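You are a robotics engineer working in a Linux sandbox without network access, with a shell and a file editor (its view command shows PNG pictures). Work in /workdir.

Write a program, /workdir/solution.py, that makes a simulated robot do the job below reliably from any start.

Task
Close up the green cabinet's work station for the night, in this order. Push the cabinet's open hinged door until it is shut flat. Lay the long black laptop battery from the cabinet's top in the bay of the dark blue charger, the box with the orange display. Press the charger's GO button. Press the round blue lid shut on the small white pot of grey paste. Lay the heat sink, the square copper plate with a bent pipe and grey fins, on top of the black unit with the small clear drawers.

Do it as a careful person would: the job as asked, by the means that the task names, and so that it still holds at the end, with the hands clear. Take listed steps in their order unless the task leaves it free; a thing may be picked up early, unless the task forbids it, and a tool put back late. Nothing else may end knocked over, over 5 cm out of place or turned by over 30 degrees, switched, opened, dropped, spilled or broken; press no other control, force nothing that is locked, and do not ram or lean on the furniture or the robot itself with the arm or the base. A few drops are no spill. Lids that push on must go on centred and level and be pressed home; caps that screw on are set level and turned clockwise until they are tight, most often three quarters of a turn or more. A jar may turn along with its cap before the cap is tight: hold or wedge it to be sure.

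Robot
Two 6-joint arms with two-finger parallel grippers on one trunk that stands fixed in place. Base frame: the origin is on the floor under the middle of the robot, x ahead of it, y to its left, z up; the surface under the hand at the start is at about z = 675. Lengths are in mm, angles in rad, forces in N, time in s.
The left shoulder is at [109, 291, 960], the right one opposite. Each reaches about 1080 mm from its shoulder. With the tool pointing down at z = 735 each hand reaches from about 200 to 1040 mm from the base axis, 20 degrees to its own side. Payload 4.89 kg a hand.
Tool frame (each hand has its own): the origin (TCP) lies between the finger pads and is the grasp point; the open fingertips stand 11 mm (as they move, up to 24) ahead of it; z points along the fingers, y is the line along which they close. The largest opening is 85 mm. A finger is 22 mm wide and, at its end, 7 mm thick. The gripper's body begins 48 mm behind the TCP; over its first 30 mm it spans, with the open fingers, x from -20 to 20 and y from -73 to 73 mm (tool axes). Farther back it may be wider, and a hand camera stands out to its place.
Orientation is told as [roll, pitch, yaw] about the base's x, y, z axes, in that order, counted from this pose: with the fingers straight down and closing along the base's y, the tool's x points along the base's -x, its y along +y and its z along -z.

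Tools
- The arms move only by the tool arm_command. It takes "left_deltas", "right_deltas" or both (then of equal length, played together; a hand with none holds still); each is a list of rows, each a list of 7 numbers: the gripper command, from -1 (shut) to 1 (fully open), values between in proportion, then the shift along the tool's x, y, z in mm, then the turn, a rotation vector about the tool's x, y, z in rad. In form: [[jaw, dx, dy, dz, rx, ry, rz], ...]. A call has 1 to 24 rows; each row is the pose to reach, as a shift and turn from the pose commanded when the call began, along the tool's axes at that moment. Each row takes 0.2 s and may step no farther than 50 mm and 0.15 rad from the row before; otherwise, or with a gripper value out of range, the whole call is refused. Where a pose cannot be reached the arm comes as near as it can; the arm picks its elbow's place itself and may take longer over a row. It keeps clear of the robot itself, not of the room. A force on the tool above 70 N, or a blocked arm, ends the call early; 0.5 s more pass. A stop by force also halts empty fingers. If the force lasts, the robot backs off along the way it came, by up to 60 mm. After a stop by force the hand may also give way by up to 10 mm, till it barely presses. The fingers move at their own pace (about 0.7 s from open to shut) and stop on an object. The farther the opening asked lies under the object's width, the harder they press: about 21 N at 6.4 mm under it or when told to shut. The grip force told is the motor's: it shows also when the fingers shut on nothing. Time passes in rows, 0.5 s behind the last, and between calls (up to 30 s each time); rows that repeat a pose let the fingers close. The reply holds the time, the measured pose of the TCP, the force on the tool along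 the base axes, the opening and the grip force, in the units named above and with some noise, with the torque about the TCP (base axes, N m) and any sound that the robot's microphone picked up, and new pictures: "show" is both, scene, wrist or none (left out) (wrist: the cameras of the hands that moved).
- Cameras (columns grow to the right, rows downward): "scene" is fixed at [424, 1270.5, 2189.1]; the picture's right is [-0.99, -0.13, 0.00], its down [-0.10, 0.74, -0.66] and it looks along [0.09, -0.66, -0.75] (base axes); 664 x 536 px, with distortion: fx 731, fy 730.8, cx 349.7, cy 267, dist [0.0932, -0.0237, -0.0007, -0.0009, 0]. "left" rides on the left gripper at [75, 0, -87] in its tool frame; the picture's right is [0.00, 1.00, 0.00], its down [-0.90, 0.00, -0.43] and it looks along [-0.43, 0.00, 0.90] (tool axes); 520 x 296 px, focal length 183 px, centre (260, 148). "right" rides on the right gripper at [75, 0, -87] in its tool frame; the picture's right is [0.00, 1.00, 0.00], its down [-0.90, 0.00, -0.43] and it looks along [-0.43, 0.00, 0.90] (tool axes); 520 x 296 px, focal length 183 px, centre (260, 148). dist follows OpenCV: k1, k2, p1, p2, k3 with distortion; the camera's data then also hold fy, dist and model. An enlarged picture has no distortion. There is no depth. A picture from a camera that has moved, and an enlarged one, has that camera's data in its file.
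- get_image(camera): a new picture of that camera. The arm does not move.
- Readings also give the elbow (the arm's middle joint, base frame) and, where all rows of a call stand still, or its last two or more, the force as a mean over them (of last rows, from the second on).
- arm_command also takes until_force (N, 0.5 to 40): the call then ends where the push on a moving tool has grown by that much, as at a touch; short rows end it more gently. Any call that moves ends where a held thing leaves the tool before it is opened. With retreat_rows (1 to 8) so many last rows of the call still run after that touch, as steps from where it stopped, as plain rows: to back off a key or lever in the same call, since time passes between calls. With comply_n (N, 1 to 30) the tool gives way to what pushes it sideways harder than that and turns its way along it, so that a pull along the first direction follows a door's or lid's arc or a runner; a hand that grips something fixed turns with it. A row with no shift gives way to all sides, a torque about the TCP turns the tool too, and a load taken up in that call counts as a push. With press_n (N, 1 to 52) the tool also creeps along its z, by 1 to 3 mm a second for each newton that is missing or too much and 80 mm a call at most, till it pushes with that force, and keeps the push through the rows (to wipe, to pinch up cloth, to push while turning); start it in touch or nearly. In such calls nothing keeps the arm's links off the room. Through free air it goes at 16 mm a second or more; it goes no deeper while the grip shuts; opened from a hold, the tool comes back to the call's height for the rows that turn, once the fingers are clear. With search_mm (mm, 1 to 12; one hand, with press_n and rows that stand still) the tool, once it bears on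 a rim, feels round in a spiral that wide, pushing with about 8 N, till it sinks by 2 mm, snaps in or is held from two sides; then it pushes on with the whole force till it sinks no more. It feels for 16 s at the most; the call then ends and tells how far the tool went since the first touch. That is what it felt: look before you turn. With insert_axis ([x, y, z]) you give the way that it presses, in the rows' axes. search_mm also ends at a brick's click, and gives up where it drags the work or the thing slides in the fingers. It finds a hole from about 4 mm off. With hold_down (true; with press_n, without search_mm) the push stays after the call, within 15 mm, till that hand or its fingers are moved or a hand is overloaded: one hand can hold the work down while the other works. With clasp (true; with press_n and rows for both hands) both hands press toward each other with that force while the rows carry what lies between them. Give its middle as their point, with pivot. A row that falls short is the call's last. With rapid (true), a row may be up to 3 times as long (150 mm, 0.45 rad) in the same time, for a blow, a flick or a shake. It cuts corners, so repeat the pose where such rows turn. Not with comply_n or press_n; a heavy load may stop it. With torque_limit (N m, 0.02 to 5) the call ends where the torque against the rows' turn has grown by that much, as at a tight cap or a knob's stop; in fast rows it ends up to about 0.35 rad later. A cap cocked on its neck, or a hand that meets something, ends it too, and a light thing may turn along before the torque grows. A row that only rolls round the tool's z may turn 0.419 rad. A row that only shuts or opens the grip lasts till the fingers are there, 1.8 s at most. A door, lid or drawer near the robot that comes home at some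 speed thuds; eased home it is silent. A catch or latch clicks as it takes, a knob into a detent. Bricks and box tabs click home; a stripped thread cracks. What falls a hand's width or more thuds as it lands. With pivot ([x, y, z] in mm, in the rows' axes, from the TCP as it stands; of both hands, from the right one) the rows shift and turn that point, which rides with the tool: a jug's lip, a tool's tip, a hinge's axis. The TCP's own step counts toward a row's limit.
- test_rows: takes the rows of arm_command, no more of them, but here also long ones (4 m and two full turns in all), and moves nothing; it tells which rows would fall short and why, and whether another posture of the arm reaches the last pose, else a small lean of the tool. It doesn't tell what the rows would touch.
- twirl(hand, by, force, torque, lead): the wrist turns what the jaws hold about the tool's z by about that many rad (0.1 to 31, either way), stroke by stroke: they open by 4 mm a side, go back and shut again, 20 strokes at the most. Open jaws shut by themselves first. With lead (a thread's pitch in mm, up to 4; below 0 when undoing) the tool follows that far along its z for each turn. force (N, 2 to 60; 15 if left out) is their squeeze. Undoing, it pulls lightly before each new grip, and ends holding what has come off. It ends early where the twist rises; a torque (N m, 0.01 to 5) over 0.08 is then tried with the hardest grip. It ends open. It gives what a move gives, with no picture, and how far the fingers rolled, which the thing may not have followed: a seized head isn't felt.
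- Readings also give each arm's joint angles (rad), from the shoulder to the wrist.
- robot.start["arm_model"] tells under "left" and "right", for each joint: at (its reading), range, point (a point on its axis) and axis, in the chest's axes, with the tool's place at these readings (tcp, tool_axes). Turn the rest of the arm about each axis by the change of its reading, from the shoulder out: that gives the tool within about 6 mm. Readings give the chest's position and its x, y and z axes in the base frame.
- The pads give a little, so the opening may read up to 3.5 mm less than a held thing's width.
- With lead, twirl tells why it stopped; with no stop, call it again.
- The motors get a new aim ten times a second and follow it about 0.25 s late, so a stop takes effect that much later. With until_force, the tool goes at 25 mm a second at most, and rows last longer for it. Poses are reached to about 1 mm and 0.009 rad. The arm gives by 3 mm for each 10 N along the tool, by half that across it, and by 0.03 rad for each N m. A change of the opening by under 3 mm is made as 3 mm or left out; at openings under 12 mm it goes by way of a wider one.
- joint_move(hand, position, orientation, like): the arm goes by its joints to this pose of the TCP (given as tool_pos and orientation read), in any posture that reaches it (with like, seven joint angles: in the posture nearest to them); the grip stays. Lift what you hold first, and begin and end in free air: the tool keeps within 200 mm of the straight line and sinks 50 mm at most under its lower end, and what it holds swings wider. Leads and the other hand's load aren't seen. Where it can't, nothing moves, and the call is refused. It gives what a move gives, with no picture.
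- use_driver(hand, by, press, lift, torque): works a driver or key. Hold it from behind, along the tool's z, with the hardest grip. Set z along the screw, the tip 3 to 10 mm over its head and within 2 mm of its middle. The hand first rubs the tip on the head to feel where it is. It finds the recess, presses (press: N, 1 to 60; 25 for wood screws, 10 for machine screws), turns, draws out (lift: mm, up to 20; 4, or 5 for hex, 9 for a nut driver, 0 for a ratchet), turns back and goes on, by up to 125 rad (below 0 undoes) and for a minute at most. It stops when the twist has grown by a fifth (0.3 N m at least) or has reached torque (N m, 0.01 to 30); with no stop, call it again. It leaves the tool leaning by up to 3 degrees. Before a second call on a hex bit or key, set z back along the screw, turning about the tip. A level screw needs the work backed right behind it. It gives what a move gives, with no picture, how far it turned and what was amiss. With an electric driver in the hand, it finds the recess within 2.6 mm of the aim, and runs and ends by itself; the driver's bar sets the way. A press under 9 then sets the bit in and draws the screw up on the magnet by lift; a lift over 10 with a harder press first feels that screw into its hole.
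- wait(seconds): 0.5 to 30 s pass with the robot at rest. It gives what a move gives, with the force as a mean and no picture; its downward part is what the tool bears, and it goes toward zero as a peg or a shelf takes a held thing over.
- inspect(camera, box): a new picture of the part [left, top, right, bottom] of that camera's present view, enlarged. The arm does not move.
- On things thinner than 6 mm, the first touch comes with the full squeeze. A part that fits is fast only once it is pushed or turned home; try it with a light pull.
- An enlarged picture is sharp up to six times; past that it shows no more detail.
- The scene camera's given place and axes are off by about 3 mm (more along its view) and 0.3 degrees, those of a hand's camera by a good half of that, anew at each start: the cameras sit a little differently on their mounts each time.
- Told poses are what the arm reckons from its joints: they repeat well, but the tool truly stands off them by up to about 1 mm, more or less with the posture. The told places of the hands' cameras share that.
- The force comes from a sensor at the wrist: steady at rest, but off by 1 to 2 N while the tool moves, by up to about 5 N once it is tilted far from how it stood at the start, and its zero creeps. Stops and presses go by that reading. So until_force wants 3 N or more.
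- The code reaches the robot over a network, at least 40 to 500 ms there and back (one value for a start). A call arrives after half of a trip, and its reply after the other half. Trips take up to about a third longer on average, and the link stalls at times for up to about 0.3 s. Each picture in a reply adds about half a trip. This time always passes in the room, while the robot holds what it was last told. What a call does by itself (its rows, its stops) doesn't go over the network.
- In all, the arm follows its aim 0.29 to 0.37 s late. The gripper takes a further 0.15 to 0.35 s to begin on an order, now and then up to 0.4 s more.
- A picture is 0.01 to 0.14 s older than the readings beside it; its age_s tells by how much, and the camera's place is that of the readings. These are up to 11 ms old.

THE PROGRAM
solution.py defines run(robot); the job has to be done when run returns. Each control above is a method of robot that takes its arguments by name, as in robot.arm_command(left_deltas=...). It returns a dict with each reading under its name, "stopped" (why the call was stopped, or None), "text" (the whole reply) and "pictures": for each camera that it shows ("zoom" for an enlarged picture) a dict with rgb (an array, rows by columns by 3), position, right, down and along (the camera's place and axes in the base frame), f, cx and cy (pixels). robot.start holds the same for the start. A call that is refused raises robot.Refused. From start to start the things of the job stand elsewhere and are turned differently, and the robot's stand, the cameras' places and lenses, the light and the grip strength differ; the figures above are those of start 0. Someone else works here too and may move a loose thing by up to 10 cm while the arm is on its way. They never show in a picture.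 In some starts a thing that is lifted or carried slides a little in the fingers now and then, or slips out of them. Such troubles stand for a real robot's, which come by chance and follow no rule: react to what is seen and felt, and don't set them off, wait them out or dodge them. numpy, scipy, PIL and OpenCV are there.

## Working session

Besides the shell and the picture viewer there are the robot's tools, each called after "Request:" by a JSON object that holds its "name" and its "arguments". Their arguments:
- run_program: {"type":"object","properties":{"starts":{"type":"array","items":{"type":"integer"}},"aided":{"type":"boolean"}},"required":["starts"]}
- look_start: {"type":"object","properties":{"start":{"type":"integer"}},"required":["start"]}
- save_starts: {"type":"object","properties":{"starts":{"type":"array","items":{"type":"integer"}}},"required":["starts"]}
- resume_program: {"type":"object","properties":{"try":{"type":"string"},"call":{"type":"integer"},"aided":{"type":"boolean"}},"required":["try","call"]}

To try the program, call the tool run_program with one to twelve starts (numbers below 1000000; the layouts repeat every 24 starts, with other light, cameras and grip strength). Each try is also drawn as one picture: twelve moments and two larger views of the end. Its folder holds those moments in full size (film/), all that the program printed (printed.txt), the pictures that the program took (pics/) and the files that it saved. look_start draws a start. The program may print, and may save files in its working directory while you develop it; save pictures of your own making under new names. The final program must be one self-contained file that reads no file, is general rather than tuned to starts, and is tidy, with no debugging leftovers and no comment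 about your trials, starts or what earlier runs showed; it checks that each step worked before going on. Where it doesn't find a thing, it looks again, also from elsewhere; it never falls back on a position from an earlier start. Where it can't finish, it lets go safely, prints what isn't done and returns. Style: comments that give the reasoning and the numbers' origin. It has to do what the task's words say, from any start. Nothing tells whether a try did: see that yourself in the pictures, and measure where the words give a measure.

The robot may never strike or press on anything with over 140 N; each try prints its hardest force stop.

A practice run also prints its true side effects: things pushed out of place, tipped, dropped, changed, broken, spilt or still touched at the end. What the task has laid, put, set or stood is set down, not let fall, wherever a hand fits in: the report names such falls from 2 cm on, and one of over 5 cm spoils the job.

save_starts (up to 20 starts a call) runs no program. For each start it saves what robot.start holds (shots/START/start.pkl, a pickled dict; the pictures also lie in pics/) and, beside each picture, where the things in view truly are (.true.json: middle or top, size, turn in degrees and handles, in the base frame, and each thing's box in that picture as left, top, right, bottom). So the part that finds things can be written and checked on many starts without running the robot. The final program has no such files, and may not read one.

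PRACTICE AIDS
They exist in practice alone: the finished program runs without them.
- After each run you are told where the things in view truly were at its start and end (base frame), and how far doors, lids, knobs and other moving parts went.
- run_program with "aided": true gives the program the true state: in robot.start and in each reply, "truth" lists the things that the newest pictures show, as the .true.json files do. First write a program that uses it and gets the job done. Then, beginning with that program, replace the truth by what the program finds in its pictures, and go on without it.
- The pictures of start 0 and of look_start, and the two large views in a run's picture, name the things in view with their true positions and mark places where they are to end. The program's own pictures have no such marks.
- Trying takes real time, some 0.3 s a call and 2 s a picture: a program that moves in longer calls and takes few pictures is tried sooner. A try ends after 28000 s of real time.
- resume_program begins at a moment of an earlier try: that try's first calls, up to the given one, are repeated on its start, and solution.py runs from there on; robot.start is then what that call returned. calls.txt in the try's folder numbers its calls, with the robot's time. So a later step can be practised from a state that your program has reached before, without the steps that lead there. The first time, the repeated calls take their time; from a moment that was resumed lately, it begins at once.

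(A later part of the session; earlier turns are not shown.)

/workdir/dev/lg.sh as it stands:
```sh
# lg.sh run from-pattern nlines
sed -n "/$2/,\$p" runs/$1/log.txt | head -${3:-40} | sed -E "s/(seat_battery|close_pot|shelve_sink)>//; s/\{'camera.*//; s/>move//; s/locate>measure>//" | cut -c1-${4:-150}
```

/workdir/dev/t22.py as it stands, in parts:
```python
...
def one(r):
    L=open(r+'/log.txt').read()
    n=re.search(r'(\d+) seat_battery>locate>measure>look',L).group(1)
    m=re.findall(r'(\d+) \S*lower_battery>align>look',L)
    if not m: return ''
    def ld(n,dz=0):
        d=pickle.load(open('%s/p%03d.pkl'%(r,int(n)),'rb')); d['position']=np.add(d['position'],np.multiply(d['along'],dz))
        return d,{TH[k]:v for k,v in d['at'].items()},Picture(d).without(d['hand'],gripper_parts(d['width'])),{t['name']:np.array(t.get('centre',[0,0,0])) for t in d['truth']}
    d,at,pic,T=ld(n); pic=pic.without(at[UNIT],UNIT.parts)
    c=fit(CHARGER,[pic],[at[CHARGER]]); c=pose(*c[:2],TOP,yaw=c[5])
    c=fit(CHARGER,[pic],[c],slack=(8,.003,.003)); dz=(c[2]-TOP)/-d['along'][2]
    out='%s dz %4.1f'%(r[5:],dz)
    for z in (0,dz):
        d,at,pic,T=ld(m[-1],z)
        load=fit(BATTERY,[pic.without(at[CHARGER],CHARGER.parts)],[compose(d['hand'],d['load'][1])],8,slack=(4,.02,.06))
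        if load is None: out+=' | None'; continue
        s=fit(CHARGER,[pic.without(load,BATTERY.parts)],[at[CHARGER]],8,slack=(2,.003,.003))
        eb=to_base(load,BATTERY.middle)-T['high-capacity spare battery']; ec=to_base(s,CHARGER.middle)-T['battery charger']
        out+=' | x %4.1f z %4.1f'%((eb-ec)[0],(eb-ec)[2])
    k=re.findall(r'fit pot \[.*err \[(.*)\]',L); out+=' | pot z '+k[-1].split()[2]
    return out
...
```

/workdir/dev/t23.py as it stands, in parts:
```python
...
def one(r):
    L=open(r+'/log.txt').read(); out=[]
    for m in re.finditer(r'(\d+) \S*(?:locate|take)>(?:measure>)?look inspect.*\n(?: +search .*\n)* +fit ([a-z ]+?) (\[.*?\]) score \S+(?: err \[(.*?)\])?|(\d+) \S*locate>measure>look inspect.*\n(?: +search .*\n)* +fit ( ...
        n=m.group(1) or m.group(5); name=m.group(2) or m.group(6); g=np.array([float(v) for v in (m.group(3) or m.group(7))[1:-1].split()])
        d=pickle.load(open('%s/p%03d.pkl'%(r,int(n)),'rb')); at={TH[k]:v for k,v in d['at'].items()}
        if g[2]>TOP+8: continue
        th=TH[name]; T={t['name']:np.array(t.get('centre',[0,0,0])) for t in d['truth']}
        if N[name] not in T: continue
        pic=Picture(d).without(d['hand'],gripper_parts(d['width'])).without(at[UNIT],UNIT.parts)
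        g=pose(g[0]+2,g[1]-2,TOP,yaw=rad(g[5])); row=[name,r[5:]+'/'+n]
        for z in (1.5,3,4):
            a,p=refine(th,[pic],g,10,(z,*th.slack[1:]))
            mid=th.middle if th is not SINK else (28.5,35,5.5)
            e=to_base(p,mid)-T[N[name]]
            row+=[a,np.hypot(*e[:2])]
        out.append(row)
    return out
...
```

Request:
{"name": "run_program", "arguments": {"starts": [85,86,87,88,89,90,91,92,93,94,95,96], "aided": true}}

```text
start 85: the program ran to its end; ended at 211 s after 121 calls; force stops 0; side effects: none; picture: runs/024_start85/film.png
truly, at the start (base frame, mm): green cabinet left door middle [436.0, 343.0, 341.0], turned to 15.0 degrees (shut 0.0, open 100.0); high-capacity spare battery middle [797.0, 133.0, 684.0], turned -114.0 degrees; battery charger bay top [654.0, 150.0, 693.0], turned -90.0 degrees; charge button middle [606.0, 70.0, 707.0], slid to -0.0 (shut 0.0, open 2.0); thermal paste pot middle [705.0, 314.0, 685.0], turned 102.0 degrees; copper heat sink middle [830.0, 352.0, 680.0], turned -155.0 degrees; small parts cabinet top top [920.0, -40.0, 975.0], turned -90.0 degrees
truly, at the end (base frame, mm): green cabinet left door middle [485.0, 338.0, 341.0], turned to -0.0 degrees (shut 0.0, open 100.0); high-capacity spare battery middle [652.0, 151.0, 703.0], turned -89.0 degrees; battery charger bay top [654.0, 152.0, 694.0], turned -89.0 degrees; charge button middle [605.0, 71.0, 708.0], slid to -0.0 (shut 0.0, open 2.0); thermal paste pot middle [707.0, 314.0, 685.0], turned 102.0 degrees; copper heat sink middle [930.0, 15.0, 980.0], turned -134.0 degrees; paste pot lid middle [707.0, 314.0, 693.0], turned -60.0 degrees; top left small parts cabinet drawer middle [915.0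, 105.0, 923.0], slid to 0.0 (shut 0.0, open 125.0); plastic paste spreader middle [583.0, 364.0, 678.0], turned -10.0 degrees; second left small parts cabinet drawer middle [915.0, 105.0, 850.0], slid to 0.0 (shut 0.0, open 125.0); battery charger middle [637.0, 152.0, 691.0], turned -89.0 degrees; wireless card middle [881.0, 105.0, 761.0], turned -90.0 degrees; top second small parts cabinet drawer middle [915.0, 8.0, 923.0], slid to 0.0 (shut 0.0, open 125.0); battery charger plug middle [1044.0, 250.0, 860.0], turned -90.0 degrees; third left small parts cabinet drawer middle [915.0, 105.0, 777.0], slid to 0.0 (shut 0.0, open 125.0); battery charger cord middle [909.0, 246.0, 703.0]
truly, parts that move: green cabinet left door turns from 0 (shut) to 100 (open) degrees: 15 at the start, -0 to 15 on the way, -0 at the end; charge button slides from 0 (shut) to 2 (open) mm: -0 at the start, -0 to 1.5 on the way, -0 at the end; top left small parts cabinet drawer slides from 0 (shut) to 125 (open) mm: 0 at the start, 0 to 0 on the way, 0 at the end; second left small parts cabinet drawer slides from 0 (shut) to 125 (open) mm: 0 at the start, 0 to 0 on the way, 0 at the end; green cabinet right door turns from 0 (shut) to 100 (open) degrees: 0 at the start, 0 to 0 on the way, 0 at the end; top second small parts cabinet drawer slides from 0 (shut) to 125 (open) mm: 0 at the start, 0 to 0 on the way, 0 at the end; third left small parts cabinet drawer slides from 0 (shut) to 125 (open) mm: 0 at the start, 0 to 0 on the way, 0 at the end; second second small parts cabinet drawer slides from 0 (shut) to 125 (open) mm: 0 at the start, 0 to 0 on the way, 0 at the end
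All done.

start 86: the program ran to its end; ended at 212 s after 118 calls; force stops 0; side effects: none; picture: runs/024_start86/film.png
truly, at the start (base frame, mm): green cabinet left door middle [436.0, 343.0, 341.0], turned to 15.0 degrees (shut 0.0, open 100.0); high-capacity spare battery middle [782.0, 99.0, 687.0], turned -84.0 degrees; battery charger bay top [655.0, 150.0, 693.0], turned -90.0 degrees; charge button middle [606.0, 70.0, 707.0], slid to -0.0 (shut 0.0, open 2.0); thermal paste pot middle [683.0, 324.0, 685.0], turned 19.0 degrees; copper heat sink middle [841.0, 365.0, 680.0], turned -171.0 degrees; small parts cabinet top top [920.0, -40.0, 975.0], turned -90.0 degrees
truly, at the end (base frame, mm): green cabinet left door middle [485.0, 338.0, 341.0], turned to -0.0 degrees (shut 0.0, open 100.0); high-capacity spare battery middle [653.0, 152.0, 703.0], turned -89.0 degrees; battery charger bay top [655.0, 154.0, 693.0], turned -90.0 degrees; charge button middle [606.0, 74.0, 707.0], slid to -0.0 (shut 0.0, open 2.0); thermal paste pot middle [684.0, 324.0, 685.0], turned 19.0 degrees; copper heat sink middle [924.0, 10.0, 980.0], turned -135.0 degrees; paste pot lid middle [684.0, 324.0, 693.0], turned -90.0 degrees; top left small parts cabinet drawer middle [915.0, 105.0, 923.0], slid to 0.0 (shut 0.0, open 125.0); plastic paste spreader middle [583.0, 364.0, 678.0], turned -10.0 degrees; battery charger middle [638.0, 154.0, 690.0], turned -90.0 degrees; second left small parts cabinet drawer middle [915.0, 105.0, 850.0], slid to 0.0 (shut 0.0, open 125.0); top second small parts cabinet drawer middle [915.0, 8.0, 923.0], slid to 0.0 (shut 0.0, open 125.0); wireless card middle [881.0, 105.0, 761.0], turned -90.0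 degrees; battery charger plug middle [1044.0, 250.0, 860.0], turned -90.0 degrees
truly, parts that move: green cabinet left door turns from 0 (shut) to 100 (open) degrees: 15 at the start, -0 to 15 on the way, -0 at the end; charge button slides from 0 (shut) to 2 (open) mm: -0 at the start, -0 to 1.4 on the way, -0 at the end; top left small parts cabinet drawer slides from 0 (shut) to 125 (open) mm: 0 at the start, 0 to 0 on the way, 0 at the end; second left small parts cabinet drawer slides from 0 (shut) to 125 (open) mm: 0 at the start, 0 to 0 on the way, 0 at the end; green cabinet right door turns from 0 (shut) to 100 (open) degrees: 0 at the start, 0 to 0 on the way, 0 at the end; top second small parts cabinet drawer slides from 0 (shut) to 125 (open) mm: 0 at the start, 0 to 0 on the way, 0 at the end; third left small parts cabinet drawer slides from 0 (shut) to 125 (open) mm: 0 at the start, 0 to 0 on the way, 0 at the end; second second small parts cabinet drawer slides from 0 (shut) to 125 (open) mm: 0 at the start, 0 to 0 on the way, 0 at the end
All done.

start 87: the program ran to its end; ended at 210 s after 118 calls; force stops 0; side effects: none; picture: runs/024_start87/film.png
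truly, at the start (base frame, mm): green cabinet left door middle [436.0, 343.0, 341.0], turned to 15.0 degrees (shut 0.0, open 100.0); high-capacity spare battery middle [763.0, 96.0, 687.0], turned 90.0 degrees; battery charger bay top [655.0, 150.0, 693.0], turned -90.0 degrees; charge button middle [606.0, 70.0, 707.0], slid to -0.0 (shut 0.0, open 2.0); thermal paste pot middle [805.0, 348.0, 685.0], turned 111.0 degrees; copper heat sink middle [971.0, 364.0, 680.0], turned -56.0 degrees; small parts cabinet top top [920.0, -40.0, 975.0], turned -90.0 degrees
truly, at the end (base frame, mm): green cabinet left door middle [485.0, 338.0, 341.0], turned to -0.0 degrees (shut 0.0, open 100.0); high-capacity spare battery middle [657.0, 148.0, 703.0], turned -90.0 degrees; battery charger bay top [655.0, 147.0, 693.0], turned -90.0 degrees; charge button middle [606.0, 67.0, 707.0], slid to -0.0 (shut 0.0, open 2.0); thermal paste pot middle [806.0, 348.0, 685.0], turned 111.0 degrees; copper heat sink middle [926.0, 69.0, 980.0], turned -89.0 degrees; top left small parts cabinet drawer middle [915.0, 105.0, 923.0], slid to 0.0 (shut 0.0, open 125.0); plastic paste spreader middle [583.0, 364.0, 678.0], turned -10.0 degrees; paste pot lid middle [806.0, 348.0, 693.0], turned -97.0 degrees; second left small parts cabinet drawer middle [915.0, 105.0, 850.0], slid to 0.0 (shut 0.0, open 125.0); battery charger middle [638.0, 147.0, 690.0], turned -90.0 degrees; wireless card middle [881.0, 105.0, 761.0], turned -90.0 degrees; top second small parts cabinet drawer middle [915.0, 8.0, 923.0], slid to 0.0 (shut 0.0, open 125.0); battery charger plug middle [1044.0, 250.0, 860.0], turned -90.0 degrees; third left small parts cabinet drawer middle [915.0, 105.0, 777.0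], slid to 0.0 (shut 0.0, open 125.0)
truly, parts that move: green cabinet left door turns from 0 (shut) to 100 (open) degrees: 15 at the start, -0 to 15 on the way, -0 at the end; charge button slides from 0 (shut) to 2 (open) mm: -0 at the start, -0 to 1.5 on the way, -0 at the end; top left small parts cabinet drawer slides from 0 (shut) to 125 (open) mm: 0 at the start, 0 to 0 on the way, 0 at the end; second left small parts cabinet drawer slides from 0 (shut) to 125 (open) mm: 0 at the start, 0 to 0 on the way, 0 at the end; green cabinet right door turns from 0 (shut) to 100 (open) degrees: 0 at the start, 0 to 0 on the way, 0 at the end; top second small parts cabinet drawer slides from 0 (shut) to 125 (open) mm: 0 at the start, 0 to 0 on the way, 0 at the end; third left small parts cabinet drawer slides from 0 (shut) to 125 (open) mm: 0 at the start, 0 to 0 on the way, 0 at the end; second second small parts cabinet drawer slides from 0 (shut) to 125 (open) mm: 0 at the start, 0 to 0 on the way, 0 at the end
All done.

start 88: the program ran to its end; ended at 203 s after 120 calls; force stops 0; side effects: none; picture: runs/024_start88/film.png
truly, at the start (base frame, mm): green cabinet left door middle [436.0, 393.0, 341.0], turned to 15.0 degrees (shut 0.0, open 100.0); high-capacity spare battery middle [797.0, 183.0, 684.0], turned -114.0 degrees; battery charger bay top [654.0, 200.0, 693.0], turned -90.0 degrees; charge button middle [606.0, 120.0, 707.0], slid to -0.0 (shut 0.0, open 2.0); thermal paste pot middle [699.0, 377.0, 685.0], turned -53.0 degrees; copper heat sink middle [830.0, 413.0, 680.0], turned -91.0 degrees; small parts cabinet top top [920.0, 10.0, 975.0], turned -90.0 degrees
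truly, at the end (base frame, mm): green cabinet left door middle [485.0, 388.0, 341.0], turned to -0.0 degrees (shut 0.0, open 100.0); high-capacity spare battery middle [651.0, 202.0, 703.0], turned -89.0 degrees; battery charger bay top [653.0, 203.0, 693.0], turned -89.0 degrees; charge button middle [605.0, 122.0, 708.0], slid to -0.0 (shut 0.0, open 2.0); thermal paste pot middle [699.0, 377.0, 685.0], turned -53.0 degrees; copper heat sink middle [929.0, 60.0, 980.0], turned -134.0 degrees; small parts cabinet top top [920.0, 10.0, 975.0], turned -90.0 degrees; paste pot lid middle [699.0, 377.0, 693.0], turned -90.0 degrees; top left small parts cabinet drawer middle [915.0, 155.0, 923.0], slid to 0.0 (shut 0.0, open 125.0); plastic paste spreader middle [583.0, 414.0, 678.0], turned -10.0 degrees; battery charger middle [636.0, 203.0, 690.0], turned -89.0 degrees; second left small parts cabinet drawer middle [915.0, 155.0, 850.0], slid to 0.0 (shut 0.0, open 125.0); top second small parts cabinet drawer middle [915.0, 58.0, 923.0], slid to 0.0 (shut 0.0, open 125.0); battery charger plug middle [1044.0, 300.0, 860.0], turned -90.0 degrees; third left small parts cabinet drawer middle [915.0, 155.0, 777.0], slid to 0.0 (shut 0.0, open 125.0); battery charger cord middle [908.0, 296.0, 703.0]
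truly, parts that move: green cabinet left door turns from 0 (shut) to 100 (open) degrees: 15 at the start, -0 to 15 on the way, -0 at the end; charge button slides from 0 (shut) to 2 (open) mm: -0 at the start, -0 to 1.5 on the way, -0 at the end; top left small parts cabinet drawer slides from 0 (shut) to 125 (open) mm: 0 at the start, 0 to 0 on the way, 0 at the end; second left small parts cabinet drawer slides from 0 (shut) to 125 (open) mm: 0 at the start, 0 to 0 on the way, 0 at the end; green cabinet right door turns from 0 (shut) to 100 (open) degrees: 0 at the start, 0 to 0 on the way, 0 at the end; top second small parts cabinet drawer slides from 0 (shut) to 125 (open) mm: 0 at the start, 0 to 0 on the way, 0 at the end; third left small parts cabinet drawer slides from 0 (shut) to 125 (open) mm: 0 at the start, 0 to 0 on the way, 0 at the end; second second small parts cabinet drawer slides from 0 (shut) to 125 (open) mm: 0 at the start, 0 to 0 on the way, 0 at the end
All done.

start 89: the program ran to its end; ended at 226 s after 119 calls; force stops 0; side effects: none; picture: runs/024_start89/film.png
truly, at the start (base frame, mm): green cabinet left door middle [436.0, 343.0, 341.0], turned to 15.0 degrees (shut 0.0, open 100.0); high-capacity spare battery middle [788.0, 107.0, 687.0], turned 101.0 degrees; battery charger bay top [655.0, 150.0, 693.0], turned -90.0 degrees; charge button middle [606.0, 70.0, 707.0], slid to -0.0 (shut 0.0, open 2.0); thermal paste pot middle [737.0, 321.0, 685.0], turned -140.0 degrees; copper heat sink middle [909.0, 362.0, 680.0], turned -146.0 degrees; small parts cabinet top top [920.0, -40.0, 975.0], turned -90.0 degrees
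truly, at the end (base frame, mm): green cabinet left door middle [485.0, 338.0, 341.0], turned to -0.0 degrees (shut 0.0, open 100.0); high-capacity spare battery middle [657.0, 146.0, 703.0], turned -90.0 degrees; battery charger bay top [656.0, 144.0, 693.0], turned -91.0 degrees; charge button middle [606.0, 64.0, 707.0], slid to -0.0 (shut 0.0, open 2.0); thermal paste pot middle [738.0, 321.0, 685.0], turned -140.0 degrees; copper heat sink middle [926.0, 11.0, 980.0], turned -135.0 degrees; paste pot lid middle [738.0, 321.0, 693.0], turned -90.0 degrees; top left small parts cabinet drawer middle [915.0, 105.0, 923.0], slid to 0.0 (shut 0.0, open 125.0); plastic paste spreader middle [583.0, 364.0, 678.0], turned -10.0 degrees; second left small parts cabinet drawer middle [915.0, 105.0, 850.0], slid to 0.0 (shut 0.0, open 125.0); battery charger middle [639.0, 144.0, 690.0], turned -91.0 degrees; wireless card middle [881.0, 105.0, 761.0], turned -90.0 degrees; top second small parts cabinet drawer middle [915.0, 8.0, 923.0], slid to 0.0 (shut 0.0, open 125.0); battery charger plug middle [1044.0, 250.0, 860.0], turned -90.0 degrees
truly, parts that move: green cabinet left door turns from 0 (shut) to 100 (open) degrees: 15 at the start, -0 to 15 on the way, -0 at the end; charge button slides from 0 (shut) to 2 (open) mm: -0 at the start, -0 to 1.5 on the way, -0 at the end; top left small parts cabinet drawer slides from 0 (shut) to 125 (open) mm: 0 at the start, 0 to 0 on the way, 0 at the end; second left small parts cabinet drawer slides from 0 (shut) to 125 (open) mm: 0 at the start, 0 to 0 on the way, 0 at the end; top second small parts cabinet drawer slides from 0 (shut) to 125 (open) mm: 0 at the start, 0 to 0 on the way, 0 at the end; green cabinet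 right door turns from 0 (shut) to 100 (open) degrees: 0 at the start, 0 to 0 on the way, 0 at the end; third left small parts cabinet drawer slides from 0 (shut) to 125 (open) mm: 0 at the start, 0 to 0 on the way, 0 at the end; second second small parts cabinet drawer slides from 0 (shut) to 125 (open) mm: 0 at the start, 0 to 0 on the way, 0 at the end
All done.

start 90: the program ran to its end; ended at 220 s after 122 calls; force stops 0; side effects: none; picture: runs/024_start90/film.png
truly, at the start (base frame, mm): green cabinet left door middle [436.0, 243.0, 341.0], turned to 15.0 degrees (shut 0.0, open 100.0); high-capacity spare battery middle [763.0, 52.0, 689.0], turned -72.0 degrees; battery charger bay top [655.0, 50.0, 693.0], turned -90.0 degrees; charge button middle [606.0, -30.0, 707.0], slid to -0.0 (shut 0.0, open 2.0); thermal paste pot middle [521.0, 159.0, 685.0], turned -93.0 degrees; copper heat sink middle [921.0, 269.0, 680.0], turned -49.0 degrees; small parts cabinet top top [920.0, -140.0, 975.0], turned -90.0 degrees
truly, at the end (base frame, mm): green cabinet left door middle [485.0, 238.0, 341.0], turned to -0.0 degrees (shut 0.0, open 100.0); high-capacity spare battery middle [655.0, 51.0, 703.0], turned -89.0 degrees; battery charger bay top [655.0, 52.0, 693.0], turned -90.0 degrees; charge button middle [607.0, -28.0, 707.0], slid to -0.0 (shut 0.0, open 2.0); thermal paste pot middle [522.0, 158.0, 685.0], turned -92.0 degrees; copper heat sink middle [931.0, -89.0, 980.0], turned -135.0 degrees; top left small parts cabinet drawer middle [915.0, 5.0, 923.0], slid to 0.0 (shut 0.0, open 125.0); plastic paste spreader middle [583.0, 264.0, 678.0], turned -10.0 degrees; paste pot lid middle [522.0, 158.0, 693.0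], turned -150.0 degrees; second left small parts cabinet drawer middle [915.0, 5.0, 850.0], slid to 0.0 (shut 0.0, open 125.0); battery charger middle [638.0, 52.0, 690.0], turned -90.0 degrees; wireless card middle [881.0, 5.0, 761.0], turned -90.0 degrees; top second small parts cabinet drawer middle [915.0, -92.0, 923.0], slid to 0.0 (shut 0.0, open 125.0); battery charger plug middle [1044.0, 150.0, 860.0], turned -90.0 degrees; third left small parts cabinet drawer middle [915.0, 5.0, 777.0], slid to 0.0 (shut 0.0, open 125.0)
truly, parts that move: green cabinet left door turns from 0 (shut) to 100 (open) degrees: 15 at the start, -0 to 15 on the way, -0 at the end; charge button slides from 0 (shut) to 2 (open) mm: -0 at the start, -0 to 1.5 on the way, -0 at the end; top left small parts cabinet drawer slides from 0 (shut) to 125 (open) mm: 0 at the start, 0 to 0 on the way, 0 at the end; second left small parts cabinet drawer slides from 0 (shut) to 125 (open) mm: 0 at the start, 0 to 0 on the way, 0 at the end; top second small parts cabinet drawer slides from 0 (shut) to 125 (open) mm: 0 at the start, 0 to 0 on the way, 0 at the end; green cabinet right door turns from 0 (shut) to 100 (open) degrees: 0 at the start, 0 to 0 on the way, 0 at the end; third left small parts cabinet drawer slides from 0 (shut) to 125 (open) mm: 0 at the start, 0 to 0 on the way, 0 at the end; second second small parts cabinet drawer slides from 0 (shut) to 125 (open) mm: 0 at the start, 0 to 0 on the way, 0 at the end
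lay the heat sink on the unit: the heat sink slipped out of the fingers
All done.

start 91: the program ran to its end; ended at 262 s after 123 calls; force stops 0; side effects: none; picture: runs/024_start91/film.png
truly, at the start (base frame, mm): green cabinet left door middle [436.0, 293.0, 341.0], turned to 15.0 degrees (shut 0.0, open 100.0); high-capacity spare battery middle [797.0, 83.0, 684.0], turned -114.0 degrees; battery charger bay top [654.0, 100.0, 693.0], turned -90.0 degrees; charge button middle [606.0, 20.0, 707.0], slid to -0.0 (shut 0.0, open 2.0); thermal paste pot middle [508.0, 221.0, 685.0], turned -44.0 degrees; copper heat sink middle [823.0, 326.0, 680.0], turned -19.0 degrees; small parts cabinet top top [920.0, -90.0, 975.0], turned -90.0 degrees
truly, at the end (base frame, mm): green cabinet left door middle [485.0, 288.0, 341.0], turned to -0.0 degrees (shut 0.0, open 100.0); high-capacity spare battery middle [652.0, 101.0, 703.0], turned -90.0 degrees; battery charger bay top [654.0, 103.0, 693.0], turned -90.0 degrees; charge button middle [606.0, 22.0, 707.0], slid to -0.0 (shut 0.0, open 2.0); thermal paste pot middle [509.0, 221.0, 685.0], turned -44.0 degrees; copper heat sink middle [930.0, -3.0, 980.0], turned -134.0 degrees; small parts cabinet top top [920.0, -90.0, 975.0], turned -90.0 degrees; top left small parts cabinet drawer middle [915.0, 55.0, 923.0], slid to 0.0 (shut 0.0, open 125.0); plastic paste spreader middle [583.0, 314.0, 678.0], turned -10.0 degrees; paste pot lid middle [509.0, 221.0, 693.0], turned -120.0 degrees; battery charger middle [637.0, 103.0, 690.0], turned -90.0 degrees; second left small parts cabinet drawer middle [915.0, 55.0, 850.0], slid to 0.0 (shut 0.0, open 125.0); wireless card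 middle [881.0, 55.0, 761.0], turned -90.0 degrees; top second small parts cabinet drawer middle [915.0, -42.0, 923.0], slid to 0.0 (shut 0.0, open 125.0); battery charger plug middle [1044.0, 200.0, 860.0], turned -90.0 degrees
truly, parts that move: green cabinet left door turns from 0 (shut) to 100 (open) degrees: 15 at the start, -0 to 15 on the way, -0 at the end; charge button slides from 0 (shut) to 2 (open) mm: -0 at the start, -0 to 1.5 on the way, -0 at the end; top left small parts cabinet drawer slides from 0 (shut) to 125 (open) mm: 0 at the start, 0 to 0 on the way, 0 at the end; second left small parts cabinet drawer slides from 0 (shut) to 125 (open) mm: 0 at the start, 0 to 0 on the way, 0 at the end; top second small parts cabinet drawer slides from 0 (shut) to 125 (open) mm: 0 at the start, 0 to 0 on the way, 0 at the end; green cabinet right door turns from 0 (shut) to 100 (open) degrees: 0 at the start, 0 to 0 on the way, 0 at the end; third left small parts cabinet drawer slides from 0 (shut) to 125 (open) mm: 0 at the start, 0 to 0 on the way, 0 at the end; second second small parts cabinet drawer slides from 0 (shut) to 125 (open) mm: 0 at the start, 0 to 0 on the way, 0 at the end
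All done.

start 92: the program ran to its end; ended at 499 s after 245 calls; force stops 0; side effects: none; picture: runs/024_start92/film.png
truly, at the start (base frame, mm): green cabinet left door middle [436.0, 293.0, 341.0], turned to 15.0 degrees (shut 0.0, open 100.0); high-capacity spare battery middle [751.0, 33.0, 687.0], turned 83.0 degrees; battery charger bay top [655.0, 100.0, 693.0], turned -90.0 degrees; charge button middle [606.0, 20.0, 707.0], slid to -0.0 (shut 0.0, open 2.0); thermal paste pot middle [690.0, 257.0, 685.0], turned -87.0 degrees; copper heat sink middle [948.0, 326.0, 680.0], turned -54.0 degrees
truly, at the end (base frame, mm): green cabinet left door middle [485.0, 288.0, 341.0], turned to -0.0 degrees (shut 0.0, open 100.0); high-capacity spare battery middle [654.0, 101.0, 703.0], turned -90.0 degrees; battery charger bay top [655.0, 102.0, 693.0], turned -90.0 degrees; charge button middle [606.0, 22.0, 707.0], slid to -0.0 (shut 0.0, open 2.0); thermal paste pot middle [691.0, 256.0, 685.0], turned -87.0 degrees; copper heat sink middle [919.0, 16.0, 980.0], turned -87.0 degrees; paste pot lid middle [691.0, 256.0, 693.0], turned -31.0 degrees; top left small parts cabinet drawer middle [915.0, 56.0, 923.0], slid to 0.0 (shut 0.0, open 125.0); plastic paste spreader middle [582.0, 315.0, 678.0], turned -10.0 degrees; second left small parts cabinet drawer middle [915.0, 56.0, 850.0], slid to 0.0 (shut 0.0, open 125.0); battery charger middle [638.0, 102.0, 690.0], turned -90.0 degrees; top second small parts cabinet drawer middle [915.0, -41.0, 923.0], slid to 0.0 (shut 0.0, open 125.0); wireless card middle [880.0, 56.0, 761.0], turned -90.0 degrees; battery charger plug middle [1044.0, 200.0, 860.0], turned -90.0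 degrees; third left small parts cabinet drawer middle [915.0, 56.0, 777.0], slid to 0.0 (shut 0.0, open 125.0)
truly, parts that move: green cabinet left door turns from 0 (shut) to 100 (open) degrees: 15 at the start, -0 to 15 on the way, -0 at the end; charge button slides from 0 (shut) to 2 (open) mm: -0 at the start, -0 to 1.5 on the way, -0 at the end; top left small parts cabinet drawer slides from 0 (shut) to 125 (open) mm: 0 at the start, 0 to 0 on the way, 0 at the end; second left small parts cabinet drawer slides from 0 (shut) to 125 (open) mm: 0 at the start, 0 to 0 on the way, 0 at the end; top second small parts cabinet drawer slides from 0 (shut) to 125 (open) mm: 0 at the start, 0 to 0 on the way, 0 at the end; green cabinet right door turns from 0 (shut) to 100 (open) degrees: 0 at the start, 0 to 0 on the way, 0 at the end; third left small parts cabinet drawer slides from 0 (shut) to 125 (open) mm: 0 at the start, 0 to 0 on the way, 0 at the end; second second small parts cabinet drawer slides from 0 (shut) to 125 (open) mm: 0 at the start, 0 to 0 on the way, 0 at the end
lay the battery in the charger: no grasp on the battery
lay the battery in the charger: no grasp on the battery
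press the lid on the pot: the lid slipped out of the fingers
lay the heat sink on the unit: the fingers didn't close on the heat sink
All done.

start 93: the program ran to its end; ended at 235 s after 117 calls; force stops 0; side effects: none; picture: runs/024_start93/film.png
truly, at the start (base frame, mm): green cabinet left door middle [436.0, 293.0, 341.0], turned to 15.0 degrees (shut 0.0, open 100.0); high-capacity spare battery middle [794.0, 32.0, 687.0], turned -78.0 degrees; battery charger bay top [655.0, 100.0, 693.0], turned -90.0 degrees; charge button middle [606.0, 20.0, 707.0], slid to -0.0 (shut 0.0, open 2.0); thermal paste pot middle [728.0, 264.0, 685.0], turned 157.0 degrees; copper heat sink middle [836.0, 291.0, 680.0], turned -90.0 degrees; small parts cabinet top top [920.0, -90.0, 975.0], turned -90.0 degrees
truly, at the end (base frame, mm): green cabinet left door middle [485.0, 288.0, 341.0], turned to -0.0 degrees (shut 0.0, open 100.0); high-capacity spare battery middle [654.0, 101.0, 703.0], turned -89.0 degrees; battery charger bay top [656.0, 103.0, 693.0], turned -90.0 degrees; charge button middle [607.0, 23.0, 707.0], slid to -0.0 (shut 0.0, open 2.0); thermal paste pot middle [730.0, 263.0, 685.0], turned 157.0 degrees; copper heat sink middle [923.0, 25.0, 980.0], turned -180.0 degrees; small parts cabinet top top [920.0, -90.0, 975.0], turned -90.0 degrees; paste pot lid middle [730.0, 263.0, 693.0], turned -90.0 degrees; top left small parts cabinet drawer middle [915.0, 55.0, 923.0], slid to 0.0 (shut 0.0, open 125.0); plastic paste spreader middle [583.0, 314.0, 678.0], turned -10.0 degrees; second left small parts cabinet drawer middle [915.0, 55.0, 850.0], slid to 0.0 (shut 0.0, open 125.0); battery charger middle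 [639.0, 103.0, 690.0], turned -90.0 degrees; top second small parts cabinet drawer middle [915.0, -42.0, 923.0], slid to 0.0 (shut 0.0, open 125.0); battery charger plug middle [1044.0, 200.0, 860.0], turned -90.0 degrees; third left small parts cabinet drawer middle [915.0, 55.0, 777.0], slid to 0.0 (shut 0.0, open 125.0)
truly, parts that move: green cabinet left door turns from 0 (shut) to 100 (open) degrees: 15 at the start, -0 to 15 on the way, -0 at the end; charge button slides from 0 (shut) to 2 (open) mm: -0 at the start, -0 to 1.4 on the way, -0 at the end; top left small parts cabinet drawer slides from 0 (shut) to 125 (open) mm: 0 at the start, 0 to 0 on the way, 0 at the end; second left small parts cabinet drawer slides from 0 (shut) to 125 (open) mm: 0 at the start, 0 to 0 on the way, 0 at the end; top second small parts cabinet drawer slides from 0 (shut) to 125 (open) mm: 0 at the start, 0 to 0 on the way, 0 at the end; green cabinet right door turns from 0 (shut) to 100 (open) degrees: 0 at the start, 0 to 0 on the way, 0 at the end; third left small parts cabinet drawer slides from 0 (shut) to 125 (open) mm: 0 at the start, 0 to 0 on the way, 0 at the end; second second small parts cabinet drawer slides from 0 (shut) to 125 (open) mm: 0 at the start, 0 to 0 on the way, 0 at the end
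All done.

start 94: the program ran to its end; ended at 227 s after 141 calls; force stops 0; side effects: none; picture: runs/024_start94/film.png
truly, at the start (base frame, mm): green cabinet left door middle [436.0, 293.0, 341.0], turned to 15.0 degrees (shut 0.0, open 100.0); high-capacity spare battery middle [802.0, 60.0, 686.0], turned 97.0 degrees; battery charger bay top [655.0, 100.0, 693.0], turned -90.0 degrees; charge button middle [606.0, 20.0, 707.0], slid to -0.0 (shut 0.0, open 2.0); thermal paste pot middle [593.0, 260.0, 685.0], turned 180.0 degrees; copper heat sink middle [809.0, 299.0, 680.0], turned -76.0 degrees; small parts cabinet top top [920.0, -90.0, 975.0], turned -90.0 degrees
truly, at the end (base frame, mm): green cabinet left door middle [485.0, 288.0, 341.0], turned to -0.0 degrees (shut 0.0, open 100.0); high-capacity spare battery middle [657.0, 92.0, 703.0], turned -90.0 degrees; battery charger bay top [658.0, 91.0, 693.0], turned -90.0 degrees; charge button middle [609.0, 11.0, 707.0], slid to -0.0 (shut 0.0, open 2.0); thermal paste pot middle [594.0, 259.0, 685.0], turned 180.0 degrees; copper heat sink middle [931.0, 7.0, 980.0], turned -149.0 degrees; paste pot lid middle [594.0, 259.0, 693.0], turned -100.0 degrees; top left small parts cabinet drawer middle [915.0, 56.0, 923.0], slid to 0.0 (shut 0.0, open 125.0); plastic paste spreader middle [582.0, 315.0, 678.0], turned -10.0 degrees; second left small parts cabinet drawer middle [915.0, 56.0, 850.0], slid to 0.0 (shut 0.0, open 125.0); battery charger middle [641.0, 91.0, 690.0], turned -90.0 degrees; wireless card middle [880.0, 56.0, 761.0], turned -90.0 degrees; top second small parts cabinet drawer middle [915.0, -41.0, 923.0], slid to 0.0 (shut 0.0, open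 125.0); battery charger plug middle [1044.0, 200.0, 860.0], turned -90.0 degrees; third left small parts cabinet drawer middle [915.0, 56.0, 777.0], slid to 0.0 (shut 0.0, open 125.0)
truly, parts that move: green cabinet left door turns from 0 (shut) to 100 (open) degrees: 15 at the start, -0 to 15 on the way, -0 at the end; charge button slides from 0 (shut) to 2 (open) mm: -0 at the start, -0 to 1.5 on the way, -0 at the end; top left small parts cabinet drawer slides from 0 (shut) to 125 (open) mm: 0 at the start, 0 to 0 on the way, 0 at the end; second left small parts cabinet drawer slides from 0 (shut) to 125 (open) mm: 0 at the start, 0 to 0 on the way, 0 at the end; top second small parts cabinet drawer slides from 0 (shut) to 125 (open) mm: 0 at the start, 0 to 0 on the way, 0 at the end; green cabinet right door turns from 0 (shut) to 100 (open) degrees: 0 at the start, 0 to 0 on the way, 0 at the end; third left small parts cabinet drawer slides from 0 (shut) to 125 (open) mm: 0 at the start, 0 to 0 on the way, 0 at the end; second second small parts cabinet drawer slides from 0 (shut) to 125 (open) mm: 0 at the start, 0 to 0 on the way, 0 at the end
All done.

start 95: the program ran to its end; ended at 208 s after 120 calls; force stops 0; side effects: none; picture: runs/024_start95/film.png
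truly, at the start (base frame, mm): green cabinet left door middle [436.0, 243.0, 341.0], turned to 15.0 degrees (shut 0.0, open 100.0); high-capacity spare battery middle [797.0, 33.0, 684.0], turned -114.0 degrees; battery charger bay top [654.0, 50.0, 693.0], turned -90.0 degrees; charge button middle [606.0, -30.0, 707.0], slid to -0.0 (shut 0.0, open 2.0); thermal paste pot middle [532.0, 151.0, 685.0], turned 39.0 degrees; copper heat sink middle [888.0, 267.0, 680.0], turned -118.0 degrees; small parts cabinet top top [920.0, -140.0, 975.0], turned -90.0 degrees
truly, at the end (base frame, mm): green cabinet left door middle [485.0, 238.0, 341.0], turned to -0.0 degrees (shut 0.0, open 100.0); high-capacity spare battery middle [653.0, 50.0, 703.0], turned -89.0 degrees; battery charger bay top [655.0, 52.0, 693.0], turned -89.0 degrees; charge button middle [607.0, -28.0, 707.0], slid to -0.0 (shut 0.0, open 2.0); thermal paste pot middle [532.0, 151.0, 685.0], turned 39.0 degrees; copper heat sink middle [927.0, -89.0, 980.0], turned -134.0 degrees; small parts cabinet top top [920.0, -140.0, 975.0], turned -90.0 degrees; top left small parts cabinet drawer middle [915.0, 5.0, 923.0], slid to 0.0 (shut 0.0, open 125.0); plastic paste spreader middle [583.0, 264.0, 678.0], turned -10.0 degrees; paste pot lid middle [532.0, 151.0, 693.0], turned -30.0 degrees; second left small parts cabinet drawer middle [915.0, 5.0, 850.0], slid to 0.0 (shut 0.0, open 125.0); battery charger middle [638.0, 52.0, 690.0], turned -89.0 degrees; top second small parts cabinet drawer middle [915.0, -92.0, 923.0], slid to 0.0 (shut 0.0, open 125.0); battery charger plug middle [1044.0, 150.0, 860.0], turned -90.0 degrees; third left small parts cabinet drawer middle [915.0, 5.0,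 777.0], slid to 0.0 (shut 0.0, open 125.0); battery charger cord middle [910.0, 146.0, 703.0]
truly, parts that move: green cabinet left door turns from 0 (shut) to 100 (open) degrees: 15 at the start, -0 to 15 on the way, -0 at the end; charge button slides from 0 (shut) to 2 (open) mm: -0 at the start, -0 to 1.4 on the way, -0 at the end; top left small parts cabinet drawer slides from 0 (shut) to 125 (open) mm: 0 at the start, 0 to 0 on the way, 0 at the end; second left small parts cabinet drawer slides from 0 (shut) to 125 (open) mm: 0 at the start, 0 to 0 on the way, 0 at the end; top second small parts cabinet drawer slides from 0 (shut) to 125 (open) mm: 0 at the start, 0 to 0 on the way, 0 at the end; green cabinet right door turns from 0 (shut) to 100 (open) degrees: 0 at the start, 0 to 0 on the way, 0 at the end; third left small parts cabinet drawer slides from 0 (shut) to 125 (open) mm: 0 at the start, 0 to 0 on the way, 0 at the end; second second small parts cabinet drawer slides from 0 (shut) to 125 (open) mm: 0 at the start, 0 to 0 on the way, 0 at the end
All done.

start 96: the program ran to its end; ended at 209 s after 117 calls; force stops 0; side effects: none; picture: runs/024_start96/film.png
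truly, at the start (base frame, mm): green cabinet left door middle [436.0, 343.0, 341.0], turned to 15.0 degrees (shut 0.0, open 100.0); high-capacity spare battery middle [780.0, 115.0, 689.0], turned -91.0 degrees; battery charger bay top [655.0, 150.0, 693.0], turned -90.0 degrees; charge button middle [606.0, 70.0, 707.0], slid to -0.0 (shut 0.0, open 2.0); thermal paste pot middle [724.0, 321.0, 685.0], turned -137.0 degrees; copper heat sink middle [836.0, 339.0, 680.0], turned 88.0 degrees; small parts cabinet top top [920.0, -40.0, 975.0], turned -90.0 degrees
truly, at the end (base frame, mm): green cabinet left door middle [485.0, 338.0, 341.0], turned to -0.0 degrees (shut 0.0, open 100.0); high-capacity spare battery middle [656.0, 152.0, 703.0], turned -89.0 degrees; battery charger bay top [656.0, 154.0, 693.0], turned -90.0 degrees; charge button middle [607.0, 74.0, 707.0], slid to -0.0 (shut 0.0, open 2.0); thermal paste pot middle [727.0, 321.0, 685.0], turned -137.0 degrees; copper heat sink middle [919.0, 13.0, 980.0], turned 45.0 degrees; paste pot lid middle [727.0, 321.0, 693.0], turned -90.0 degrees; top left small parts cabinet drawer middle [915.0, 105.0, 923.0], slid to 0.0 (shut 0.0, open 125.0); plastic paste spreader middle [583.0, 364.0, 678.0], turned -10.0 degrees; battery charger middle [639.0, 154.0, 690.0], turned -90.0 degrees; second left small parts cabinet drawer middle [915.0, 105.0, 850.0], slid to 0.0 (shut 0.0, open 125.0); top second small parts cabinet drawer middle [915.0, 8.0, 923.0], slid to 0.0 (shut 0.0, open 125.0); wireless card middle [881.0, 105.0, 761.0], turned -90.0 degrees; battery charger plug middle [1044.0, 250.0, 860.0], turned -90.0 degrees
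truly, parts that move: green cabinet left door turns from 0 (shut) to 100 (open) degrees: 15 at the start, -0 to 15 on the way, -0 at the end; charge button slides from 0 (shut) to 2 (open) mm: -0 at the start, -0 to 1.5 on the way, -0 at the end; top left small parts cabinet drawer slides from 0 (shut) to 125 (open) mm: 0 at the start, 0 to 0 on the way, 0 at the end; second left small parts cabinet drawer slides from 0 (shut) to 125 (open) mm: 0 at the start, 0 to 0 on the way, 0 at the end; top second small parts cabinet drawer slides from 0 (shut) to 125 (open) mm: 0 at the start, 0 to 0 on the way, 0 at the end; green cabinet right door turns from 0 (shut) to 100 (open) degrees: 0 at the start, 0 to 0 on the way, 0 at the end; third left small parts cabinet drawer slides from 0 (shut) to 125 (open) mm: 0 at the start, 0 to 0 on the way, 0 at the end; second second small parts cabinet drawer slides from 0 (shut) to 125 (open) mm: 0 at the start, 0 to 0 on the way, 0 at the end
All done.
```

```bash
cd /workdir; grep -vE '^ +search' runs/024_start92/log.txt | sed -n '/^18 /,/no grasp/p' | sed -E "s/(seat_battery|close_pot|shelve_sink)>//; s/\{'camera.*//; s/>move//; s/locate>measure>//; s/lower_battery>//; s/ F \[.*\] w/ w/" | cut -c1-120 | head -64
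```

```text
18 survey>overview>look get_image 
19 31.6 locate>travel 6 [676.8 99.1 876.4 -0.1 4.7 -0.2] w 85.1 0.0 
20 look inspect 
      fit charger [635.9 96.6 670.6 -0.2 0.1 -0.4] score 0.95 err [-2.  -3.3 -4.4] yaw -90.0 tilt 0
21 34.8 locate>travel 5 [774.5 33.7 1029.2 0.0 4.7 -0.2] w 85.1 0.1 
22 look inspect 
      fit battery [747.8 28.9 672.9 3.8 1.6 82.8] score 1.00 err [-2.5 -3.9 -4.6] yaw 83.0 tilt 2
23 40.3 take>travel 16 [737.8 -64.7 781.9 0.0 -19.8 82.9] w 63.2 0.0 
24 take>measure>look inspect 
      fit battery [751.2 24.8 674.3 0.2 -0.1 83.1] score 0.82 err [ 0.2 -8.2 -3.2] yaw 83.0 tilt 2
25 47.2 take>travel 24 [764.6 133.4 772.8 0.4 -34.6 -90.0] w 63.2 0.1 
26 48.2 take>travel 1 [766.3 140.9 773.3 0.0 -35.1 -96.8] w 63.2 0.0 
27 take>measure>look inspect 
      fit battery [747.1 28.6 673.8 0.0 1.7 82.7] score 0.99 err [-3.9 -4.1 -3.7] yaw 83.0 tilt 2
28 55.0 take>travel 24 [737.1 -56.3 781.7 0.0 -20.8 75.8] w 63.2 0.1 
29 56.0 take>travel 1 [735.9 -64.6 782.2 0.0 -20.1 82.8] w 63.2 0.0 
30 take>measure>look inspect 
      fit battery [751.0 24.8 674.5 0.2 -0.2 83.2] score 0.81 err [-0.  -8.3 -3. ] yaw 83.0 tilt 2
31 62.9 take>travel 24 [765.0 133.1 773.7 0.4 -34.4 -89.8] w 63.2 0.0 
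32 63.9 take>travel 1 [765.3 141.0 772.7 0.5 -35.2 -97.0] w 63.2 0.1 
33 take>measure>look inspect 
      fit battery [747.1 28.7 673.7 -0.1 1.7 82.7] score 0.96 err [-3.9 -4.1 -3.8] yaw 83.0 tilt 2
34 70.8 take>travel 24 [737.0 -55.9 782.5 -0.5 -20.8 75.7] w 63.2 0.1 
35 71.7 take>travel 1 [736.2 -64.7 782.9 -0.1 -20.0 82.7] w 63.2 0.2 
36 take>measure>look inspect 
      fit battery [750.9 24.7 674.5 0.4 -0.2 83.2] score 0.78 err [-0.  -8.4 -3. ] yaw 83.0 tilt 2
37 78.8 take>travel 24 [764.0 133.2 773.1 0.5 -34.6 -89.9] w 63.2 0.0 
38 79.8 take>travel 1 [765.4 141.1 772.4 0.1 -35.0 -96.6] w 63.2 0.1 
39 take>measure>look inspect 
      fit battery [747.2 28.5 673.7 -0.0 1.6 82.7] score 0.99 err [-3.7 -4.2 -3.8] yaw 83.0 tilt 2
40 86.6 take>travel 24 [737.3 -56.2 782.0 -0.1 -20.9 75.5] w 63.2 0.0 
41 87.6 take>travel 1 [736.0 -64.7 782.0 -0.1 -20.2 82.6] w 63.2 0.0 
42 take>measure>look inspect 
      fit battery [751.3 25.1 674.1 0.4 -0.3 83.2] score 0.78 err [ 0.3 -7.9 -3.4] yaw 83.0 tilt 2
43 94.5 take>travel 24 [764.7 133.4 773.2 0.3 -34.6 -89.9] w 63.2 0.0 
44 95.5 take>travel 1 [765.8 141.9 773.4 0.4 -35.3 -97.0] w 63.2 0.0 
45 take>measure>look inspect 
      fit battery [747.2 28.6 673.7 -0.0 1.7 82.7] score 0.98 err [-3.8 -4.1 -3.8] yaw 83.0 tilt 2
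46 102.5 take>travel 24 [737.8 -56.4 782.8 -0.1 -20.6 75.8] w 63.2 0.0 
47 103.5 take>travel 1 [736.2 -64.8 782.2 -0.3 -19.8 82.9] w 63.2 0.1 
48 take>measure>look inspect 
      fit battery [750.8 24.6 674.7 0.2 -0.1 83.1] score 0.83 err [-0.1 -8.4 -2.8] yaw 83.0 tilt 2
49 110.4 take>travel 24 [765.0 133.1 773.4 0.4 -34.5 -89.9] w 63.2 0.1 
50 111.4 take>travel 1 [765.3 141.1 773.4 0.5 -35.3 -97.0] w 63.2 0.1 
51 take>measure>look inspect 
      fit battery [747.1 28.4 673.8 -0.1 1.7 82.7] score 0.97 err [-3.9 -4.3 -3.7] yaw 83.0 tilt 2
52 118.2 take>travel 24 [737.1 -56.5 782.4 -0.5 -20.6 75.8] w 63.2 0.1 
53 119.2 take>travel 1 [736.1 -65.0 782.6 -0.1 -20.1 82.7] w 63.2 0.1 
54 take>measure>look inspect 
      fit battery [751.4 24.8 674.5 0.3 -0.2 83.2] score 0.80 err [ 0.5 -8.2 -3. ] yaw 83.0 tilt 2
55 126.3 take>travel 24 [764.8 133.1 773.3 0.3 -34.5 -89.6] w 63.2 0.0 
56 127.3 take>travel 1 [765.6 141.1 773.3 0.3 -35.3 -96.8] w 63.2 0.0 
57 take>measure>look inspect 
      fit battery [747.3 28.7 673.6 -0.2 1.7 82.7] score 0.98 err [-3.7 -4.1 -3.9] yaw 83.0 tilt 2
!! lay the battery in the charger: no grasp on the battery
```

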